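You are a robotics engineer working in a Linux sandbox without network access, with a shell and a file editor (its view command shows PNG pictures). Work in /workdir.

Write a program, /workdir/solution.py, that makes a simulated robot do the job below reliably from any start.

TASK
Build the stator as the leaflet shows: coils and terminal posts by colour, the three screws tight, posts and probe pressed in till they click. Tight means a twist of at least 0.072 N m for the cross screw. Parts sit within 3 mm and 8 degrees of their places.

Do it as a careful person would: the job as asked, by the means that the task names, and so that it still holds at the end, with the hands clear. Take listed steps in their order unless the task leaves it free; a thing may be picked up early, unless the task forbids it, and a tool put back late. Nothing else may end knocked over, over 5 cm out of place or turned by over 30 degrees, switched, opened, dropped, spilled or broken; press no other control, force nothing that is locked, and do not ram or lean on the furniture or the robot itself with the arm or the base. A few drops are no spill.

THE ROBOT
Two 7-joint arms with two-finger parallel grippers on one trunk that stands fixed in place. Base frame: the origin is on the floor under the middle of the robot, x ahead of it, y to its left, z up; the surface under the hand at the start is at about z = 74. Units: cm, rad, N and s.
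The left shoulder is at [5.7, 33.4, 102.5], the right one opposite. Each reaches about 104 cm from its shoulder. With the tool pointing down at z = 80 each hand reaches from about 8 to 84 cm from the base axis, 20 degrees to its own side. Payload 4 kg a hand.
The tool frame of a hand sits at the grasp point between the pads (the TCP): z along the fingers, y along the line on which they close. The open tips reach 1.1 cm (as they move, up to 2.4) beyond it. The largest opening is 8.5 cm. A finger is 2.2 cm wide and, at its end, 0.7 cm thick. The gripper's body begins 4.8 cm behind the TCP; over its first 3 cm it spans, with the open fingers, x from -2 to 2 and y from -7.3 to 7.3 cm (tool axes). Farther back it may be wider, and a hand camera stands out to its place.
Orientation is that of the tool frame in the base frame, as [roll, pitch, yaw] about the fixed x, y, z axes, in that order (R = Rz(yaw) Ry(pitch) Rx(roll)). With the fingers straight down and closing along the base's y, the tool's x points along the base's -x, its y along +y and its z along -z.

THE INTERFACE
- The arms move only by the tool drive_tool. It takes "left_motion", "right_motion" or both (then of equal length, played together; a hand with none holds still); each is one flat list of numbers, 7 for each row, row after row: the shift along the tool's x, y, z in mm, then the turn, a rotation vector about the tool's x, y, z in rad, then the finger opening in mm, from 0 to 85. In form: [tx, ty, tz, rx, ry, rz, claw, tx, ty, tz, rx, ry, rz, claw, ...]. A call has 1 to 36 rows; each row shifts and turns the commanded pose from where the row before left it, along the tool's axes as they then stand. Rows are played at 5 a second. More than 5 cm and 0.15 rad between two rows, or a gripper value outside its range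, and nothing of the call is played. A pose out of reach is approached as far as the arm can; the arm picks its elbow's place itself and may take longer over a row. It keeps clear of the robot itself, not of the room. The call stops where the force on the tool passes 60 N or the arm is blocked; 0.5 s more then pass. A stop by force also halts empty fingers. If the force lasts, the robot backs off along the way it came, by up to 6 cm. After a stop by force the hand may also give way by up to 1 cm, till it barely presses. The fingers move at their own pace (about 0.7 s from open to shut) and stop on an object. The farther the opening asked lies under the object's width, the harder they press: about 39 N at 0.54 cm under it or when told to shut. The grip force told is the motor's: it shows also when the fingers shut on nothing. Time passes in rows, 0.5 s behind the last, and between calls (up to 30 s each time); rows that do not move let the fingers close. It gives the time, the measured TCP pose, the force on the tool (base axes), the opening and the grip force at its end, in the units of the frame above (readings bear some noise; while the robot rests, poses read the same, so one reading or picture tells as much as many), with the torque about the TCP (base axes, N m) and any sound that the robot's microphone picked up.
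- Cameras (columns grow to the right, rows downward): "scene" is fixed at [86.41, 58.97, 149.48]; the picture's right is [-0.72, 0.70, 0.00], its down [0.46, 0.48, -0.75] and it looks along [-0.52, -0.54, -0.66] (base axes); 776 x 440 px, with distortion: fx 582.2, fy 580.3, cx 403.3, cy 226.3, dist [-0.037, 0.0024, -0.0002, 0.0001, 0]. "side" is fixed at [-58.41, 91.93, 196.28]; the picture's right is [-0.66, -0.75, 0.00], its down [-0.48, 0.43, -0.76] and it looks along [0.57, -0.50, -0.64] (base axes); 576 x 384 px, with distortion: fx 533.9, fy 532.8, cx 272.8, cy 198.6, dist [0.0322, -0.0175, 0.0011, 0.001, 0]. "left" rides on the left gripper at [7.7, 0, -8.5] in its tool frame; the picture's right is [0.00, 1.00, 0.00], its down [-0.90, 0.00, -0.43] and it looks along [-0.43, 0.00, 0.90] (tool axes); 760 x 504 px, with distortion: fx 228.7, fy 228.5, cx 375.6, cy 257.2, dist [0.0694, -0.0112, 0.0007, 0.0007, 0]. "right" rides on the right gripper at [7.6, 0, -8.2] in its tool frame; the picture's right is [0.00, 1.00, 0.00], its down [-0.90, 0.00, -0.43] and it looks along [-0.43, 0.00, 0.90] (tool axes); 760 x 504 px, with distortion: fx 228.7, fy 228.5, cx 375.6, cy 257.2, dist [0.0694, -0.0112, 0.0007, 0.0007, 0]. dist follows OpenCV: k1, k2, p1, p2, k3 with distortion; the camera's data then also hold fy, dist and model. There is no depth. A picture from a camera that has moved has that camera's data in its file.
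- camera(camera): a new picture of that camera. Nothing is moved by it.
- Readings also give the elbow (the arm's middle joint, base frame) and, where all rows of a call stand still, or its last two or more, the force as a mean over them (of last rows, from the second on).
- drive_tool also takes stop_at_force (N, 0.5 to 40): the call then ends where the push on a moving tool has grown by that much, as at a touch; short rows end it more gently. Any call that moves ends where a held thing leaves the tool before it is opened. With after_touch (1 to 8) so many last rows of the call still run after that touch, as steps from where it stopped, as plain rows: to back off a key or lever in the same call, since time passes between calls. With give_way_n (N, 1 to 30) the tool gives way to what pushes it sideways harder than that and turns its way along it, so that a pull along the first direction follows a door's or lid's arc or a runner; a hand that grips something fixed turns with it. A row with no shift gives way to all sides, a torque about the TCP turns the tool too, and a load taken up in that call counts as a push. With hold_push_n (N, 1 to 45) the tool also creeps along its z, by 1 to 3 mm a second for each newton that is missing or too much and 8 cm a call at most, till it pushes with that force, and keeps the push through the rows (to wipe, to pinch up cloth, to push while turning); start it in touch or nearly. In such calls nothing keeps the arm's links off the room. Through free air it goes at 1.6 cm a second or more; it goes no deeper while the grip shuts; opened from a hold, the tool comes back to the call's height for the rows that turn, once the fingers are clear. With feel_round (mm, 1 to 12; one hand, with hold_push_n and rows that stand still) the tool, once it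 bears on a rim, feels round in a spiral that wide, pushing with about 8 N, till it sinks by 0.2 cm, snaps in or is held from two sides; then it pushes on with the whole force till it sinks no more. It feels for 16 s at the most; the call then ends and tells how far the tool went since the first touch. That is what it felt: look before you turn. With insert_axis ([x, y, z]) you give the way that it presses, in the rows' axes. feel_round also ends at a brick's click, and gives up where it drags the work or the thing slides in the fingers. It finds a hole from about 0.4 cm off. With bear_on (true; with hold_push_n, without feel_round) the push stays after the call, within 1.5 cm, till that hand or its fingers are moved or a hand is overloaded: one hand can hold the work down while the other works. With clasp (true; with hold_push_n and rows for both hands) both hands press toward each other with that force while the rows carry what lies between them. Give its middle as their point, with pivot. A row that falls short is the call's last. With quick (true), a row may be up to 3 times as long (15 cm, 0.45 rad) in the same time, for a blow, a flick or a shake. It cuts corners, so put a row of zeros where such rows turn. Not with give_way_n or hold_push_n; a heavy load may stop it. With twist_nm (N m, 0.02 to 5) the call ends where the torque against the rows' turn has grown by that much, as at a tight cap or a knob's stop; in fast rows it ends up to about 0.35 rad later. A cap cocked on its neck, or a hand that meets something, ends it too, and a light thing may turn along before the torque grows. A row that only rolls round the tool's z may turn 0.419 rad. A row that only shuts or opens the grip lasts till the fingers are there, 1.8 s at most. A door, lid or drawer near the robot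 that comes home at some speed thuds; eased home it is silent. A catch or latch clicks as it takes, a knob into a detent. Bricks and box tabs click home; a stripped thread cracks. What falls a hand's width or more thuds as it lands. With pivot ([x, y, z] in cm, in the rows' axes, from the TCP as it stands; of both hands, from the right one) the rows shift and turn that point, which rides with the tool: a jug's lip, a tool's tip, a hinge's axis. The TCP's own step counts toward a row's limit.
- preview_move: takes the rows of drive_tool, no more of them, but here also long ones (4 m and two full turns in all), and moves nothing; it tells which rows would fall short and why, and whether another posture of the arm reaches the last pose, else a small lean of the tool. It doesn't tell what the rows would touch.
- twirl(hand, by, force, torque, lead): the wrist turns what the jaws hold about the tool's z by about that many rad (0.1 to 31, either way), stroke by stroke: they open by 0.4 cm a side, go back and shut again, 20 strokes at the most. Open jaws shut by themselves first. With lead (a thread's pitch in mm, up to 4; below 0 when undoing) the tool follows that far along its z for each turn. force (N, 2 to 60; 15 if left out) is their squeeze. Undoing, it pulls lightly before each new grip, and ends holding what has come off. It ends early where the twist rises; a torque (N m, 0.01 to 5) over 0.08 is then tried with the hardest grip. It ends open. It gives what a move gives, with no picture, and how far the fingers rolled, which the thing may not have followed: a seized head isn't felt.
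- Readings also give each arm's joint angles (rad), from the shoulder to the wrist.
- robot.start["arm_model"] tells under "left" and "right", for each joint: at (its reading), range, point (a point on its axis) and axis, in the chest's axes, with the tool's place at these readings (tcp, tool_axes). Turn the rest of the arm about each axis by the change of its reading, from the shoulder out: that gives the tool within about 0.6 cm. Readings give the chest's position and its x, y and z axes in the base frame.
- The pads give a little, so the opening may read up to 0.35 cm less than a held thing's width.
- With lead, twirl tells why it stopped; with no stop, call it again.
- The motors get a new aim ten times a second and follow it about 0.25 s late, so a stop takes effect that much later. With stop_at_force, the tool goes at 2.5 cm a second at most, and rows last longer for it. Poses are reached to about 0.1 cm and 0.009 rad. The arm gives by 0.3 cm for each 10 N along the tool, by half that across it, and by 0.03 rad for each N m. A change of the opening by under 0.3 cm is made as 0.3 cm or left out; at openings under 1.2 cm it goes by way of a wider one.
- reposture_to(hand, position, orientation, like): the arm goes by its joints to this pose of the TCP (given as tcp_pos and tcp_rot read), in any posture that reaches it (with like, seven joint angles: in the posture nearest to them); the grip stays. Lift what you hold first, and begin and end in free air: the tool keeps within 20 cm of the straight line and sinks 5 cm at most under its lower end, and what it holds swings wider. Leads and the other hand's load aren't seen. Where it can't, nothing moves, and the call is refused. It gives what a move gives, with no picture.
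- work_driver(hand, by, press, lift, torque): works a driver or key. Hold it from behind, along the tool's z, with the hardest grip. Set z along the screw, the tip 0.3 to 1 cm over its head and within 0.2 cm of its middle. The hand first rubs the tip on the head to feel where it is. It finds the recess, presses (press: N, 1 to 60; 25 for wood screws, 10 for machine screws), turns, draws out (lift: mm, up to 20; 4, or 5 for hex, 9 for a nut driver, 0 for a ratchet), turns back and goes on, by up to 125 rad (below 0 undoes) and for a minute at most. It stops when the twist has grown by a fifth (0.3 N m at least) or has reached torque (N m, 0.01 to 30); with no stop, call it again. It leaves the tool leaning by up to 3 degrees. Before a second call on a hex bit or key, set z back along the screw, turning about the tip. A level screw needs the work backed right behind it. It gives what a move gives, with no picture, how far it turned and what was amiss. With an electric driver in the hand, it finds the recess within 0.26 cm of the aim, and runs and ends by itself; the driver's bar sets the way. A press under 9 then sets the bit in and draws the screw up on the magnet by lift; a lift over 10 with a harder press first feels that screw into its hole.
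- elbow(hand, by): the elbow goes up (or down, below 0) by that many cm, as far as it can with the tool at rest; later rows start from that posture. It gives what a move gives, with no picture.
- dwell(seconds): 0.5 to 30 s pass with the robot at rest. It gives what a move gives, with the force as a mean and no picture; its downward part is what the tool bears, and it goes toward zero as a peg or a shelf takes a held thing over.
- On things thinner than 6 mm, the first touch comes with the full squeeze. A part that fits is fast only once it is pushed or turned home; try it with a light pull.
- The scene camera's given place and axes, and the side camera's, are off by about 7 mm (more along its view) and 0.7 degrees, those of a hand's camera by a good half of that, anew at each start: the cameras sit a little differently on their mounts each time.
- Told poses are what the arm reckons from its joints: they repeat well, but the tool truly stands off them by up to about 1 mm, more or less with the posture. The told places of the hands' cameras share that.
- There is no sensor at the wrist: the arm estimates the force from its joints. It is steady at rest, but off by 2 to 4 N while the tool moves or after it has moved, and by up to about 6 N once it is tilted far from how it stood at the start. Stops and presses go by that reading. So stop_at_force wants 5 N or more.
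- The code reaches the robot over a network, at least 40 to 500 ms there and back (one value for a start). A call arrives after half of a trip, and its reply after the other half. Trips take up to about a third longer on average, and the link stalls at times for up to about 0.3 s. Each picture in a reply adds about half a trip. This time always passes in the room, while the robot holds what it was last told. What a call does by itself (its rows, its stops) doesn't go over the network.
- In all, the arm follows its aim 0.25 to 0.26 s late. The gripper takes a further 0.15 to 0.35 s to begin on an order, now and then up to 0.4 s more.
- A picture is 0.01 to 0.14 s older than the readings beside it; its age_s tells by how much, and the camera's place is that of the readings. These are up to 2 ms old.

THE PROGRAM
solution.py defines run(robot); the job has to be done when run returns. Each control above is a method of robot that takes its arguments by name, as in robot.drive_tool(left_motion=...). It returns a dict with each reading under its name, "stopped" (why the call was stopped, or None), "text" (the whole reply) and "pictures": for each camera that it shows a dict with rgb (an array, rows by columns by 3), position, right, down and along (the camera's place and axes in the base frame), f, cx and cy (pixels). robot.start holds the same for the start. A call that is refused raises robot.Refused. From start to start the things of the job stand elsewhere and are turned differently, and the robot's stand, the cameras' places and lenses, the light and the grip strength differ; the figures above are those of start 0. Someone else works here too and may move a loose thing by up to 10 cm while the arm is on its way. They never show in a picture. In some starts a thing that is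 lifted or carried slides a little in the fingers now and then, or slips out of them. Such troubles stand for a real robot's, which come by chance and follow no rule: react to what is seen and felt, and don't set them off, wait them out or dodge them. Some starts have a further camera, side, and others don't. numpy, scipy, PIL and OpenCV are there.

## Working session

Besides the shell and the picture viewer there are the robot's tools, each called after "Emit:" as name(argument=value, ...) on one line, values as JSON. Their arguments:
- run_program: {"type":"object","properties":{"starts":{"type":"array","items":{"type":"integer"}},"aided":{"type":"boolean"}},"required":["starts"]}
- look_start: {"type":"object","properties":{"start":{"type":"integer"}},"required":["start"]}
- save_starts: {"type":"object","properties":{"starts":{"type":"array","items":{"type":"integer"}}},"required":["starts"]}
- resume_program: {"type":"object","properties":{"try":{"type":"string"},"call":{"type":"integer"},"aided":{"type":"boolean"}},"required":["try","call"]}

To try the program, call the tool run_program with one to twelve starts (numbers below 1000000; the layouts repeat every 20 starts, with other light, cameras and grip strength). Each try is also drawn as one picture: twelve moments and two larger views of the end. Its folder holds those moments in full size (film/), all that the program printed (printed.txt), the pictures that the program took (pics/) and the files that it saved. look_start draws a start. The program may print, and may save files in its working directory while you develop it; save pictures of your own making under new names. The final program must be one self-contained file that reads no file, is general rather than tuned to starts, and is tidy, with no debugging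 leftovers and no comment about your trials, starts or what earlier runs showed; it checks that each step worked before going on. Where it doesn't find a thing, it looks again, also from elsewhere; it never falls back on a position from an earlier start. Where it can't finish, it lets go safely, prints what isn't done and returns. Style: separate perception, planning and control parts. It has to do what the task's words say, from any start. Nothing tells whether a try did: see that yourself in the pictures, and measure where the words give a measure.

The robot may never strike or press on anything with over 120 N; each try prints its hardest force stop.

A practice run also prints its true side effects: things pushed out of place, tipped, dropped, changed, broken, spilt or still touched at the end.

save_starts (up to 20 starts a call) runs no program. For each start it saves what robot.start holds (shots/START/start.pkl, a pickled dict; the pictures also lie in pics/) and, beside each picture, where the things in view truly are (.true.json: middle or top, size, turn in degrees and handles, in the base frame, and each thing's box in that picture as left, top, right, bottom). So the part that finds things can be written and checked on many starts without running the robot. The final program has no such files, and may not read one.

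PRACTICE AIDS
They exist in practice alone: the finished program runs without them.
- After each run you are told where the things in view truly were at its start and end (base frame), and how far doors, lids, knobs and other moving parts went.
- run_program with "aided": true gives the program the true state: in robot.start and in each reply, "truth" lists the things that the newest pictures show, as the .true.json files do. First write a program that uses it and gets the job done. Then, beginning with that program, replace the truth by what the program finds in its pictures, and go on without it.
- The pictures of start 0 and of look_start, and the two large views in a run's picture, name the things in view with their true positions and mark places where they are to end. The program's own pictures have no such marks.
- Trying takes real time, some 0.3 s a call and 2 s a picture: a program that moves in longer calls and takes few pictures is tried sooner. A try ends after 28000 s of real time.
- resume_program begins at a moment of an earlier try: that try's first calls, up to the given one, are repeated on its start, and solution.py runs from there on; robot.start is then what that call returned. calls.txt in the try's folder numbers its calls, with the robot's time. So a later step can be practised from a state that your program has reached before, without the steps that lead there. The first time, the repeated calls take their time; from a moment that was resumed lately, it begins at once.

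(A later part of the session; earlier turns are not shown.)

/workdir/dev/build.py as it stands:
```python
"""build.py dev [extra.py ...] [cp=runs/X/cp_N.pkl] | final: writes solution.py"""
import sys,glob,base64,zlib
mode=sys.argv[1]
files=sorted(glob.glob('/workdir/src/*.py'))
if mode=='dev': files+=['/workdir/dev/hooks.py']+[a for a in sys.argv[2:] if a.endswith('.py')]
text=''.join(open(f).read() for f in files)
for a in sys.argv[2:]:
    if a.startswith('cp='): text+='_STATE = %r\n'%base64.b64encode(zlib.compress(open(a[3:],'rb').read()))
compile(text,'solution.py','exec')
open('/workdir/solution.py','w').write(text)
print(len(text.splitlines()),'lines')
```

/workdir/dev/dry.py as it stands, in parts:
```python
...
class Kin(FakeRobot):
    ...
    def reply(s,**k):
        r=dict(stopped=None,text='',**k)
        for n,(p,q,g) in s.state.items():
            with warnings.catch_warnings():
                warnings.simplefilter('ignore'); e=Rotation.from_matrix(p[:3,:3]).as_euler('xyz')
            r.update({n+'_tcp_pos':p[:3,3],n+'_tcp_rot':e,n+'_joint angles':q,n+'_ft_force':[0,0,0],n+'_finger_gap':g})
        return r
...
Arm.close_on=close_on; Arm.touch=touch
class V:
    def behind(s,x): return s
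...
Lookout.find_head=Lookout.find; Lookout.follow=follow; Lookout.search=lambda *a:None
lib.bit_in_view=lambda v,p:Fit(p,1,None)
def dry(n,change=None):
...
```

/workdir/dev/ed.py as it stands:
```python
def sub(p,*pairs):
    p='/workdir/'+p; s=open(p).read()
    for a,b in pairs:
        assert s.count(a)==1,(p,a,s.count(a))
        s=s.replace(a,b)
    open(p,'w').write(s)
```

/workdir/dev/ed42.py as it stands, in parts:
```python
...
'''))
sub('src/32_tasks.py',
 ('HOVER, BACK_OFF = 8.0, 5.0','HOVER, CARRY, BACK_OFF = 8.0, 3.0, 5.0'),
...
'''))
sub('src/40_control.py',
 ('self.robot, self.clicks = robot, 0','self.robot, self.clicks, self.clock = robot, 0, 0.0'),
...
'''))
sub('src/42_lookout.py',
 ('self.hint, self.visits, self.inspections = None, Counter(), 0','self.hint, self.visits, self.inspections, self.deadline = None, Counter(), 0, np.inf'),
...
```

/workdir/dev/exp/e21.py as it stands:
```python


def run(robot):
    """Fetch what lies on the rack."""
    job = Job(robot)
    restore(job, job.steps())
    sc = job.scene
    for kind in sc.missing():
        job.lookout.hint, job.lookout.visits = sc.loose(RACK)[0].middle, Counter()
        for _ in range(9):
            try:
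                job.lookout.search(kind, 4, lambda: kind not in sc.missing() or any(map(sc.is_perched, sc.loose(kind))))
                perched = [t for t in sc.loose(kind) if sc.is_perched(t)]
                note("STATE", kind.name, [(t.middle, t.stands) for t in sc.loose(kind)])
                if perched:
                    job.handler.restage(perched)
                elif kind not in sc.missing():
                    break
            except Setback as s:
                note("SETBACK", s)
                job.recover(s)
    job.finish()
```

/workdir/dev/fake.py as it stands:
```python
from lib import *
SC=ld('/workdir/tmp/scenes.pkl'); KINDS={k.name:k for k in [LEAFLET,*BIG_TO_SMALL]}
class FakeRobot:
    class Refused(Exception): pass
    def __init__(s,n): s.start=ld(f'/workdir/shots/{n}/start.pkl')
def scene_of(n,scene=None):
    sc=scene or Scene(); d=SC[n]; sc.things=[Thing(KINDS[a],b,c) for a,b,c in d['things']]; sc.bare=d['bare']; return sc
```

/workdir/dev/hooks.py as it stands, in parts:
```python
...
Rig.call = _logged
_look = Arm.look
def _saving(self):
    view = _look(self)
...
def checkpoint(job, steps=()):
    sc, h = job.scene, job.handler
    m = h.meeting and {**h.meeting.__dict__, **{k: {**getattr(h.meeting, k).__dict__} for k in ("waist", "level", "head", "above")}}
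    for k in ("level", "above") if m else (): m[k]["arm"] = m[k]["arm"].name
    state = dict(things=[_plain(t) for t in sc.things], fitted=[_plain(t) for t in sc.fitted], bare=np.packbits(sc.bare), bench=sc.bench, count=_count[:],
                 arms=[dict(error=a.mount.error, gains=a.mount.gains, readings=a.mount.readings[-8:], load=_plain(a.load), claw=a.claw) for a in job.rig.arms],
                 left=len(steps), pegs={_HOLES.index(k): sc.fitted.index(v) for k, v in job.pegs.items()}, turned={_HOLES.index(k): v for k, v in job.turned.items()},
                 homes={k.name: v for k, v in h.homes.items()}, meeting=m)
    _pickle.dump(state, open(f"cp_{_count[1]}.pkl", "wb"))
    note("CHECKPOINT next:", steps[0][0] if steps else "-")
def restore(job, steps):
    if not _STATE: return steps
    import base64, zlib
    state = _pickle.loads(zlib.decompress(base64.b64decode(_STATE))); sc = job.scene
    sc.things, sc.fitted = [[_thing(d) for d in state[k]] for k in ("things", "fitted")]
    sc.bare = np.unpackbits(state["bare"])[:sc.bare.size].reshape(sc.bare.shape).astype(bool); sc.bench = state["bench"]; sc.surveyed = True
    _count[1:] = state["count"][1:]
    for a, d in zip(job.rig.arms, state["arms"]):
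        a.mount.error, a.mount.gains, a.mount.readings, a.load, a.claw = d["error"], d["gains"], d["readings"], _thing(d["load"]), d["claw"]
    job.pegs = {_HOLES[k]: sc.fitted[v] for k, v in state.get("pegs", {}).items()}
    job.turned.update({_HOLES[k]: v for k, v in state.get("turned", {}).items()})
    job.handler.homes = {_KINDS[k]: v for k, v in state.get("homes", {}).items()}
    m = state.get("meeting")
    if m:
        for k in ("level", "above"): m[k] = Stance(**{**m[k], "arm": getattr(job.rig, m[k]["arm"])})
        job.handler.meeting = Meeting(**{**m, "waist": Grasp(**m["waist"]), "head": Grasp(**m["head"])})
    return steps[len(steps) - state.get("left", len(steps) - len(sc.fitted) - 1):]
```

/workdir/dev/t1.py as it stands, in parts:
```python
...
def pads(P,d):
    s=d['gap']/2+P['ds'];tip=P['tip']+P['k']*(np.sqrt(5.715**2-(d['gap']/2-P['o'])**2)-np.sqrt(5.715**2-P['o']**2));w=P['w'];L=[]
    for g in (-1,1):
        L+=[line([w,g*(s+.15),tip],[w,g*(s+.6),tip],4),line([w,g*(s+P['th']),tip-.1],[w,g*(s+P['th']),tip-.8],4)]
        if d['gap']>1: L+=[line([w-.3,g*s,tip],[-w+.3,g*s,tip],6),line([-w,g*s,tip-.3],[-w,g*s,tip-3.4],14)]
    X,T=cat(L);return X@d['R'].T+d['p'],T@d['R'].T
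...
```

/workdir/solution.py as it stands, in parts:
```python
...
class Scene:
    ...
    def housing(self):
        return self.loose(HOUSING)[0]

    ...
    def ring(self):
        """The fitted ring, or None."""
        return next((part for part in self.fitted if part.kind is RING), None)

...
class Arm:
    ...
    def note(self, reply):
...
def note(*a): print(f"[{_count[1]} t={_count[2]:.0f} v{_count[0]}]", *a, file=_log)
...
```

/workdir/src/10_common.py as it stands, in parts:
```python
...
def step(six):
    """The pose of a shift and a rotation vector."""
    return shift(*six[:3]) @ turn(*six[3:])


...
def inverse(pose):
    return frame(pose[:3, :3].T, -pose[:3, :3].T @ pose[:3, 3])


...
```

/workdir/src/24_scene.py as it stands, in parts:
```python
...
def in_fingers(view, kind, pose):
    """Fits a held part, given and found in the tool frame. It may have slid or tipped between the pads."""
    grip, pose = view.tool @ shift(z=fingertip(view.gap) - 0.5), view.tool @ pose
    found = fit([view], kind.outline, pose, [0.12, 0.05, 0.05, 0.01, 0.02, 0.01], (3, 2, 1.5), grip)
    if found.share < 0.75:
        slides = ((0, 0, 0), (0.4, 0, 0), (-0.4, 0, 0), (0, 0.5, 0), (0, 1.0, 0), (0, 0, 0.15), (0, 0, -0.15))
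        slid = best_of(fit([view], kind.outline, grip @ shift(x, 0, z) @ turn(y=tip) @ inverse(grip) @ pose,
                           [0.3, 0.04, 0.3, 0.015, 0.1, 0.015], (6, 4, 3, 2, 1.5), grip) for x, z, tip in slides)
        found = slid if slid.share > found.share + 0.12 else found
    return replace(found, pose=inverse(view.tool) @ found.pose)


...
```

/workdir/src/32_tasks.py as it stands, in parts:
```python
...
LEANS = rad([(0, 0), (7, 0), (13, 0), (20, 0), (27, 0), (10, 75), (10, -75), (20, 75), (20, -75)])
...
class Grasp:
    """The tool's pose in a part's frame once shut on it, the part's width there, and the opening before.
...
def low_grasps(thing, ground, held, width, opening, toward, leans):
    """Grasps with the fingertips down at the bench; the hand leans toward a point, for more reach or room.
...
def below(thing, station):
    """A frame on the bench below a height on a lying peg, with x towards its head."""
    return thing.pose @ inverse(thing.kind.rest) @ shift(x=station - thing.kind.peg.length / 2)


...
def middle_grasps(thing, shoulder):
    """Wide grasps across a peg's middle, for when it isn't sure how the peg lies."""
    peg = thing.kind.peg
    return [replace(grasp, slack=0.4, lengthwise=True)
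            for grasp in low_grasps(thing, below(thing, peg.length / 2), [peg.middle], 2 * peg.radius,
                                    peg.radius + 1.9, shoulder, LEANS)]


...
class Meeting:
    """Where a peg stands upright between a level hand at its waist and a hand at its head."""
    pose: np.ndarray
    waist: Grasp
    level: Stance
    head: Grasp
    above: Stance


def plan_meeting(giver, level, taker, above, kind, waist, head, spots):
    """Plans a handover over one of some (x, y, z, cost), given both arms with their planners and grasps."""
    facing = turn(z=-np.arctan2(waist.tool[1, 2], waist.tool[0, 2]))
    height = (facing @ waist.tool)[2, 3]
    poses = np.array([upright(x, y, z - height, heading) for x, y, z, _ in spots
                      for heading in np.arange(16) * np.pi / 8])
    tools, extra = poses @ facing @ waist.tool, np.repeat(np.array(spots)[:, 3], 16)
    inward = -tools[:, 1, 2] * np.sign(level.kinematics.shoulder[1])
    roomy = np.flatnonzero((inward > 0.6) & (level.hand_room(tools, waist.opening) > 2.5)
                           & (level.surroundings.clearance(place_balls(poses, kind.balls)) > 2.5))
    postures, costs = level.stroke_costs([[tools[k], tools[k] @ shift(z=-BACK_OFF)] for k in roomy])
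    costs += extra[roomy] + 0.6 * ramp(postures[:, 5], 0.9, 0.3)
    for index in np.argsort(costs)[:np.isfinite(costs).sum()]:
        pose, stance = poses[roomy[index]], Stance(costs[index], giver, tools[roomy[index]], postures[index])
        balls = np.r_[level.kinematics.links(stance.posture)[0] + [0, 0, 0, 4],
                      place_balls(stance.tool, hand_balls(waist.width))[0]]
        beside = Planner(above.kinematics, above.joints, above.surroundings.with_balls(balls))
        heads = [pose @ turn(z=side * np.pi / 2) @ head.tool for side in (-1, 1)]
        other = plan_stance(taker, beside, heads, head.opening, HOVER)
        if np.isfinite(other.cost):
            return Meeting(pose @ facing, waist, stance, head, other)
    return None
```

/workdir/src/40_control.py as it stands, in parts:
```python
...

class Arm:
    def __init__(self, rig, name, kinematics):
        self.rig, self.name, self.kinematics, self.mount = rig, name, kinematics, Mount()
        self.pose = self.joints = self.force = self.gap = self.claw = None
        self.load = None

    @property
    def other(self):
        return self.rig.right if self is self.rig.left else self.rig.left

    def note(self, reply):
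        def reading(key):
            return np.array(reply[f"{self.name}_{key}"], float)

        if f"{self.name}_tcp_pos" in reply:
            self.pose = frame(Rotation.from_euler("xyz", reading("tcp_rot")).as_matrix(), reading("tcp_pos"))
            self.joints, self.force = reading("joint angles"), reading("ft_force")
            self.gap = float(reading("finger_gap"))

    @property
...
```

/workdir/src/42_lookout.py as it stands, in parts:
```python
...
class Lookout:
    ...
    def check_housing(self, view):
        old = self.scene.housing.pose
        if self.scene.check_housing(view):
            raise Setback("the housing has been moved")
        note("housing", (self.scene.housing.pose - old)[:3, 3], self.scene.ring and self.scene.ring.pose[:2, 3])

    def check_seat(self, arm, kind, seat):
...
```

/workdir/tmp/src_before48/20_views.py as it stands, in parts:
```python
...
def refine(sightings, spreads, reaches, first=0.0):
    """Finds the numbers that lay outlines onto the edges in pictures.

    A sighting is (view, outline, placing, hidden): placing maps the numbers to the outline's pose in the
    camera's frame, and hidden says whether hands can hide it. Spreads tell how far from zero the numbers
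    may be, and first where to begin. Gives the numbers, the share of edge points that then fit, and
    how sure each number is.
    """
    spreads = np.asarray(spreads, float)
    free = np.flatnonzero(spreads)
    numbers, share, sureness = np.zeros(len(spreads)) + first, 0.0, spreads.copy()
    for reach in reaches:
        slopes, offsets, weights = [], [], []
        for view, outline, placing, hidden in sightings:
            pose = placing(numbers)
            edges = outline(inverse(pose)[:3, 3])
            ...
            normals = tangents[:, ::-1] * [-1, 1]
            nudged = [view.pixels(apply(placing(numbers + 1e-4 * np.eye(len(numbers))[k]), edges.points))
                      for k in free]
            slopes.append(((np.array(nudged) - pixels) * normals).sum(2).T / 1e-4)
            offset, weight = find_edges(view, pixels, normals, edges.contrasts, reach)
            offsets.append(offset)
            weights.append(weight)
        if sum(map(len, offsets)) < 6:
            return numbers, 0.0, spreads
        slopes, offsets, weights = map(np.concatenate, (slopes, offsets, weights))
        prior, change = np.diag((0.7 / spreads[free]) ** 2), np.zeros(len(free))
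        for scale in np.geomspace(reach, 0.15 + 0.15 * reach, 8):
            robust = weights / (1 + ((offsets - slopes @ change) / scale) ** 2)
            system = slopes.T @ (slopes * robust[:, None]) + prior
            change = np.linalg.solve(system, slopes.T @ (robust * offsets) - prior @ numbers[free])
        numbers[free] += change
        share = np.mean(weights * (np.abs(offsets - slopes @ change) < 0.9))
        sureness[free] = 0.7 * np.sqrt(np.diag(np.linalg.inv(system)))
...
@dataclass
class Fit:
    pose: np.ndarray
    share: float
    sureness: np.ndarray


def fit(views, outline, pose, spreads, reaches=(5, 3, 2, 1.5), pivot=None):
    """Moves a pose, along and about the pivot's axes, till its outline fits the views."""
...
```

```bash
cd /workdir; cut -c1-230 runs/051_start21/log.txt | grep -v "drive_tool: stopped" | head -70; python dev/build.py dev dev/exp/e21.py cp=runs/049_start39/cp_132.pkl
```

```text
[131 t=345 v1] searched blue post [ 68.   -28.    73.99] [(array([ 63.41, -25.73,  76.  ]), np.float64(0.94))]
[131 t=345 v1] STATE blue post [(array([ 63.41, -25.73,  76.  ]), np.False_)]
[134 t=356 v2] pick blue post right [ 63.4  -25.72  75.98] 0.87 [0.03 0.01 1.4  0.  ] 0
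[140 t=370 v2] gripped True -0.13 1.32 [-0.6 -0.2 -0.2]
[147 t=381 v2] put down 0.02 [53.95 -2.98 74.72]
[150 t=384 v2] STATE blue post [(array([54.  , -3.  , 74.69]), np.False_)]
[152 t=390 v3] searched screw [ 68.   -28.    73.99] [(array([ 56.77, -10.88,  74.33]), np.float64(0.95)), (array([ 62.15, -19.17,  75.65]), 0.72)]
[152 t=390 v3] STATE screw [(array([ 56.77, -10.88,  74.33]), np.False_), (array([ 62.15, -19.17,  75.65]), np.False_)]
[155 t=398 v4] pick screw right [ 62.13 -19.11  75.65] 0.72 [0.06 0.04 0.86 0.24] 0
[160 t=413 v4] gripped False -0.2 2.08 [0.4 0.1 1.1]
[163 t=417 v4] STATE screw [(array([ 56.77, -10.88,  74.33]), np.False_), (array([ 62.13, -19.11,  75.65]), np.False_), (array([ 62.29, -12.66,  75.65]), np.False_)]
[166 t=419 v5] pick screw right [ 62.19 -19.08  75.63] 0.72 [0.07 0.1  0.86 0.24] 1
[172 t=432 v5] gripped False -0.16 2.05 [-1.7 -0.2  1.3]
[175 t=436 v5] STATE screw [(array([ 56.77, -10.88,  74.33]), np.False_), (array([ 62.19, -19.08,  75.63]), np.False_), (array([ 62.29, -12.66,  75.65]), np.False_)]
[178 t=447 v6] pick screw right [ 62.2  -18.94  75.65] 0.72 [0.14 0.64 0.86 0.24] 2
[185 t=461 v6] gripped False -0.18 2.08 [-1.3 -1.3  1. ]
[188 t=465 v6] STATE screw [(array([ 56.77, -10.88,  74.33]), np.False_), (array([ 62.2 , -18.94,  75.65]), np.False_), (array([ 62.29, -12.66,  75.65]), np.False_)]
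[191 t=477 v7] pick screw right [ 62.2  -18.87  75.65] 0.72 [0.07 0.96 0.86 0.24] 3
[191 t=477 v7] STATE screw [(array([ 56.77, -10.88,  74.33]), np.False_), (array([ 62.2 , -18.87,  75.65]), np.False_), (array([ 62.29, -12.66,  75.65]), np.False_)]
[194 t=484 v8] pick screw right [ 62.13 -12.72  75.65] 0.72 [0.17 0.15 0.86 0.24] 0
[200 t=497 v8] gripped True -0.17 0.89 [-0.6 -0.2  1.1]
[207 t=508 v8] put down -0.01 [44.02  8.99 74.31]
[210 t=512 v8] STATE screw [(array([44.  ,  9.  , 74.33]), np.False_), (array([ 56.77, -10.88,  74.33]), np.False_), (array([ 62.2 , -18.87,  75.65]), np.False_)]
[218 t=529 v9] dragged screw [ 62.18 -18.91  75.66] -0.54 [-3.  0.  0.] [-3.01  0.05 -0.67] [ 1.  -0.8  0.2]
[221 t=538 v10] STATE screw [(array([44.  ,  9.  , 74.33]), np.False_), (array([ 56.77, -10.88,  74.33]), np.False_), (array([ 62.24, -18.85,  75.65]), np.False_)]
[224 t=548 v11] pick screw right [ 62.19 -18.78  75.66] 0.72 [0.08 0.03 0.86 0.24] 0
[229 t=560 v11] gripped True -0.15 0.92 [-1.1 -0.2  1. ]
[235 t=570 v11] put down -0.02 [52.01 -9.01 74.3 ]
[238 t=573 v11] STATE screw [(array([44.  ,  9.  , 74.33]), np.False_), (array([52.  , -9.  , 74.33]), np.False_), (array([ 56.77, -10.88,  74.33]), np.False_)]
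3144 lines
```

Emit:
resume_program(try="049_start39", call=132, aided=true)

```text
start 39: the program ran to its end; ended at 486 s after 64 calls; force stops 0; side effects: none; picture: runs/052_start39/film.png
truly, at the start (base frame, cm): stator housing middle [62.7, 6.9, 77.3], turned -101.0 degrees; red stator coil middle [43.9, 12.2, 77.1], turned -130.0 degrees; yellow stator coil middle [66.0, 23.1, 77.1], turned 44.0 degrees; blue stator coil middle [53.9, 28.6, 77.1], turned 21.0 degrees; red stator coil middle [55.8, 37.8, 77.1], turned -9.0 degrees; yellow stator coil middle [54.0, 18.9, 77.1], turned -105.0 degrees; blue stator coil middle [45.4, 27.6, 77.1], turned 109.0 degrees; connection ring middle [44.0, -17.3, 74.9], turned 69.0 degrees; cross screw middle [52.4, -4.5, 74.3], turned -5.0 degrees; cross screw middle [57.3, -12.2, 74.3], turned -172.0 degrees; cross screw middle [70.6, -11.8, 74.3], turned 72.0 degrees; red terminal post middle [76.0, -15.0, 74.7], turned 173.0 degrees; yellow terminal post middle [81.0, -22.2, 74.7], turned -74.0 degrees; blue terminal post middle [67.8, -20.0, 74.7], turned -87.0 degrees; temperature probe middle [68.3, -36.3, 74.7], turned -51.0 degrees; cross screwdriver middle [45.4, -35.4, 75.5], turned 18.0 degrees
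truly, at the end (base frame, cm): stator housing middle [62.7, 6.9, 77.3], turned -101.0 degrees; red stator coil middle [43.9, 12.2, 77.1], turned -130.0 degrees; yellow stator coil middle [66.0, 23.1, 77.1], turned 44.0 degrees; blue stator coil middle [53.9, 28.6, 77.1], turned 21.0 degrees; red stator coil middle [55.8, 37.8, 77.1], turned -9.0 degrees; yellow stator coil middle [54.0, 18.9, 77.1], turned -105.0 degrees; blue stator coil middle [45.4, 27.6, 77.1], turned 109.0 degrees; connection ring middle [44.0, -17.3, 74.9], turned 69.0 degrees; cross screw middle [52.4, -4.5, 74.3], turned -5.0 degrees; cross screw middle [51.8, -11.2, 74.3], turned -57.0 degrees; cross screw middle [50.0, 10.9, 74.3], turned 118.0 degrees; red terminal post middle [76.0, -15.0, 74.7], turned 173.0 degrees; yellow terminal post middle [81.0, -22.2, 74.7], turned -74.0 degrees; blue terminal post middle [50.0, 1.0, 74.7], turned 30.0 degrees; temperature probe middle [68.3, -36.3, 74.7], turned -51.0 degrees; cross screwdriver middle [45.4, -35.4, 75.5], turned 18.0 degrees
```

```bash
cd /workdir; cut -c1-230 runs/052_start39/log.txt | grep -v "drive_tool: stopped" | head -70
```

```text
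[134 t=353 v1] searched blue post [ 68.   -28.    74.03] [(array([ 64.  , -32.45,  76.  ]), np.float64(0.92))]
[134 t=353 v1] STATE blue post [(array([ 64.  , -32.45,  76.  ]), np.False_)]
[137 t=361 v2] pick blue post right [ 64.05 -32.47  75.99] 0.88 [0.06 0.01 1.4  0.  ] 0
[144 t=374 v2] gripped True -0.08 1.32 [0.9 0.7 1.3]
[151 t=386 v2] put down 0.0 [50.04  1.05 74.74]
[154 t=390 v2] STATE blue post [(array([50.  ,  1.  , 74.73]), np.False_)]
[156 t=393 v3] searched screw [ 68.   -28.    74.03] [(array([52.4 , -4.4 , 74.33]), np.float64(0.93)), (array([ 63.5 , -25.52,  75.67]), 0.72)]
[156 t=393 v3] STATE screw [(array([52.4 , -4.4 , 74.33]), np.False_), (array([ 63.5 , -25.52,  75.67]), np.False_)]
[159 t=403 v4] pick screw right [ 63.58 -25.53  75.7 ] 0.72 [0.09 0.04 0.86 0.24] 0
[164 t=420 v4] gripped True -0.2 0.87 [-0.5  1.3  2.2]
[170 t=429 v4] put down -0.04 [ 52.05 -11.03  74.33]
[175 t=444 v5] searched screw [ 68.   -14.    74.03] [(array([ 52.  , -11.  ,  74.37]), 1.0), (array([52.4 , -4.4 , 74.33]), np.float64(0.93)), (array([ 62.59, -14.59,  75.68]), 0.72)]
[175 t=444 v5] STATE screw [(array([ 52.  , -11.  ,  74.37]), np.False_), (array([52.4 , -4.4 , 74.33]), np.False_), (array([ 62.59, -14.59,  75.68]), np.False_)]
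[178 t=452 v6] pick screw right [ 62.66 -14.65  75.68] 0.72 [0.08 0.2  0.86 0.24] 0
[185 t=466 v6] gripped True -0.16 0.87 [-0.1  0.7  3. ]
[192 t=478 v6] put down -0.03 [50.07 10.97 74.34]
[195 t=482 v6] STATE screw [(array([ 52.  , -11.  ,  74.37]), np.False_), (array([50.  , 11.  , 74.37]), np.False_), (array([52.4 , -4.4 , 74.33]), np.False_)]
```

```bash
cd /workdir/dev && cat > e1.py <<'EOF'
from ed import sub
sub('src/32_tasks.py',
('''    """Wide grasps across a peg's middle, for when it isn't sure how the peg lies."""
    peg = thing.kind.peg
    return [replace(grasp, slack=0.4, lengthwise=True)
            for grasp in low_grasps(thing, below(thing, peg.length / 2), [peg.middle], 2 * peg.radius,
                                    peg.radius + 1.9, shoulder, LEANS)]
''','''    """Wide grasps across a small peg's middle that take it however it comes to lie between the pads."""
    peg = thing.kind.peg
    return [replace(grasp, slack=0.75, lengthwise=True)
            for grasp in low_grasps(thing, below(thing, peg.length / 2), [peg.middle], 1.3, 2.7, shoulder, LEANS)]
'''))
sub('src/42_lookout.py',
('''        old = self.scene.housing.pose
''',''),
('''        note("housing", (self.scene.housing.pose - old)[:3, 3], self.scene.ring and self.scene.ring.pose[:2, 3])
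''','''        note("housing", self.scene.housing.middle, self.scene.ring and self.scene.ring.pose[:2, 3])
'''))
sub('dev/build.py',
('''compile(text,''','''if mode=='final':
    import re
    text=''.join(l for l in text.splitlines(True) if not re.match(r'\\s*(note\\(|note_truth\\(|checkpoint\\(|steps = restore\\()',l))
compile(text,'''))
EOF
python e1.py; cd ..; python dev/build.py final; cat > dev/lint.py <<'EOF'
import ast,re,collections
src=open('/workdir/solution.py').read(); tree=ast.parse(src)
for k,l in enumerate(src.splitlines(),1):
    if len(l)>120: print('long',k,len(l))
    if l!=l.rstrip(): print('trail',k)
words=collections.Counter(re.findall(r'[A-Za-z_]\w*',src))
defs=set()
for n in ast.walk(tree):
    if isinstance(n,(ast.FunctionDef,ast.ClassDef)): defs.add(n.name)
    if isinstance(n,(ast.Import,ast.ImportFrom)): defs|={(a.asname or a.name).split('.')[0] for a in n.names}
for n in tree.body:
    if isinstance(n,ast.Assign):
        defs|={m.id for t in n.targets for m in ast.walk(t) if isinstance(m,ast.Name)}
print('unused',[d for d in defs if words[d]<2])
for f in ast.walk(tree):
    if isinstance(f,ast.FunctionDef):
        st={m.id for m in ast.walk(f) if isinstance(m,ast.Name) and isinstance(m.ctx,ast.Store)}|{a.arg for a in f.args.args}
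        lo={m.id for m in ast.walk(f) if isinstance(m,ast.Name) and isinstance(m.ctx,ast.Load)}
        un=st-lo-{'_','self'}
        if un: print('unused local',f.name,un)
attrs=collections.Counter((m.attr,type(m.ctx).__name__) for m in ast.walk(tree) if isinstance(m,ast.Attribute))
print('attrs never read',[a for a,c in attrs if c=='Store' and (a,'Load') not in attrs])
for c in ast.walk(tree):
    if isinstance(c,ast.ClassDef):
        for n in c.body:
            if isinstance(n,ast.AnnAssign) and (n.target.id,'Load') not in attrs: print('field never read',c.name,n.target.id)
EOF
python dev/lint.py; grep -n "note" solution.py | head -20
```

```text
3008 lines
unused ['__getitem__']
unused local rack_outline {'eye'}
unused local leaflet_outline {'eye'}
attrs never read ['force']
field never read Meeting head
1271:    def note_bench(self, view):
1422:            self.note_bench(view)
2040:            arm.note(robot.start)
2052:            arm.note(reply)
2071:    def note(self, reply):
2367:        """Finds a thing again in a close view, or else notes where it was expected. Missing things may be there too."""
```

```bash
cd /workdir && grep -n "sureness" src/*.py dev/hooks.py dev/dry.py dev/fake.py; grep -n "refine(" src/*.py
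```

```text
src/20_views.py:317:    numbers, share, sureness = np.zeros(len(spreads)) + first, 0.0, spreads.copy()
src/20_views.py:346:        sureness[free] = 0.7 * np.sqrt(np.diag(np.linalg.inv(system)))
src/20_views.py:347:    return numbers, share, sureness
src/20_views.py:354:    sureness: np.ndarray
src/20_views.py:363:    six, share, sureness = refine(sightings, spreads, reaches)
src/20_views.py:364:    return Fit(pivot @ step(six) @ rest, share, sureness)
src/24_scene.py:201:    return Fit(inverse(view.tool) @ found.pose, found.share, found.sureness)
src/20_views.py:307:def refine(sightings, spreads, reaches, first=0.0):
src/20_views.py:363:    six, share, sureness = refine(sightings, spreads, reaches)
src/24_scene.py:227:    tries = [refine(sightings, [0.6, 0.6, 1.0, 0, 0, 0], (8, 5, 3, 2, 1.5), (x, y, z, 0, 0, 0))
src/24_scene.py:242:    numbers, share, _ = refine(sightings, spreads, (6, 4, 3, 2, 2, 1.5, 1.5), np.r_[mount.error, np.zeros(6)])
```

```bash
cd /workdir/dev && cat > e1.py <<'EOF'
from ed import sub
sub('src/20_views.py',
('''may be, and first where to begin. Gives the numbers, the share of edge points that then fit, and
    how sure each number is.
''','''may be, and first where to begin. Gives the numbers and the share of edge points that then fit.
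'''),
('''    numbers, share, sureness = np.zeros(len(spreads)) + first, 0.0, spreads.copy()''','''    numbers, share = np.zeros(len(spreads)) + first, 0.0'''),
('''            return numbers, 0.0, spreads
''','''            return numbers, 0.0
'''),
('''        sureness[free] = 0.7 * np.sqrt(np.diag(np.linalg.inv(system)))
    return numbers, share, sureness''','''    return numbers, share'''),
('''    sureness: np.ndarray
''',''),
('''class Fit:
''','''class Fit:
    """A pose, and the share of an outline's points that lie on edges in it."""
'''),
('''    six, share, sureness = refine(sightings, spreads, reaches)
    return Fit(pivot @ step(six) @ rest, share, sureness)''','''    six, share = refine(sightings, spreads, reaches)
    return Fit(pivot @ step(six) @ rest, share)'''))
sub('src/24_scene.py',
('''    return Fit(inverse(view.tool) @ found.pose, found.share, found.sureness)''','''    return replace(found, pose=inverse(view.tool) @ found.pose)'''),
('''    numbers, share, _ = refine(''','''    numbers, share = refine('''))
sub('src/32_tasks.py',
('''    head: Grasp
    above''','''    above'''),
('''Meeting(pose @ facing, waist, stance, head, other)''','''Meeting(pose @ facing, waist, stance, other)'''))
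sub('src/40_control.py',
('''        self.pose = self.joints = self.force = self.gap = self.claw = None
        self.load = None
''','''        self.pose = self.joints = self.gap = self.claw = self.load = None
'''),
('''            self.joints, self.force = reading("joint angles"), reading("ft_force")
            self.gap = float(reading("finger_gap"))
''','''            self.joints, self.gap = reading("joint angles"), float(reading("finger_gap"))
'''),
('''            arm.note(robot.start)''','''            arm.update(robot.start)'''),
('''            arm.note(reply)''','''            arm.update(reply)'''),
('''    def note(self, reply):''','''    def update(self, reply):'''),
('''class Arm:
''','''class Arm:
    """One arm: its last readings, the opening last asked of it (claw), its load and its plain moves."""

'''))
sub('dev/hooks.py',
('''for k in ("waist", "level", "head", "above")}}''','''for k in ("waist", "level", "above")}}'''),
('''Meeting(**{**m, "waist": Grasp(**m["waist"]), "head": Grasp(**m["head"])})''','''Meeting(m["pose"], Grasp(**m["waist"]), m["level"], m["above"])'''),
('''_look = Arm.look
''','''_update = Arm.update
def _forces(self, reply):
    _update(self, reply)
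    if f"{self.name}_ft_force" in reply: self.force = np.array(reply[f"{self.name}_ft_force"], float)
Arm.update = _forces
_look = Arm.look
'''))
sub('dev/dry.py',('Fit(p,1,None)','Fit(p,1)'),('class V:','Arm.force=0\nclass V:'))
EOF
python e1.py; cd ..; python dev/build.py final; python dev/lint.py; cd dev; (OMP_NUM_THREADS=1 python dry.py 6 7 & OMP_NUM_THREADS=1 python dry.py 12 13; wait)
```

```text
3005 lines
unused ['__getitem__']
unused local rack_outline {'eye'}
unused local leaflet_outline {'eye'}
attrs never read []
6 sim 1283 cpu 79 ok redCL redCL lowCL lowCL lueCL lueCL ringL crewR crewR (down) crewR crewR DRVR <6> <6> <0> (down) luePR redPR lowPR robeR
12 sim 1218 cpu 86 ok redCL redCL lowCL lowCL lueCL lueCL ringL crewR crewR crewR DRVR <0> <0> <0> (down) luePR redPR lowPR robeR
13 sim 1247 cpu 88 ok ('SHORT', 'left', array([ 42.,  34., 108.])) ('SHORT', 'left', array([ 42.,  34., 108.])) redCL redCL lowCL lowCL lueCL lueCR lueCR ('SHORT', 'right', array([24., 34., 87.])) ('SHORT', 'right', array([24., 34., 87.])) ('SHORT', 'right', array([24., 34., 87.])) ('SHORT', 'right', array([24., 34., 87.])) ('SHORT', 'right', array([24., 34., 87.])) ('SHORT', 'right', array([24., 34., 87.])) ('SHORT', 'right', array([24., 34., 87.])) ('SHORT', 'right', array([24., 34., 87.])) ('SHORT', 'right', array([24., 34., 87.])) ('SHORT', 'right', array([24., 34., 87.])) ('SHORT', 'right', array([24., 34., 87.])) ('SHORT', 'right', array([24., 34., 87.])) ('SHORT', 'right', array([24., 34., 87.])) ('SHORT',
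7 sim 1270 cpu 102 ok redCL redCL lowCL lowCL lueCL lueCL ringL crewR crewL crewL DRVR <0> <0> <0> (down) luePR redPR (down) redPR lowPR robeR
```

```bash
cd /workdir && cp -r src tmp/src_before53 && python dev/build.py dev
```

```text
3121 lines
```

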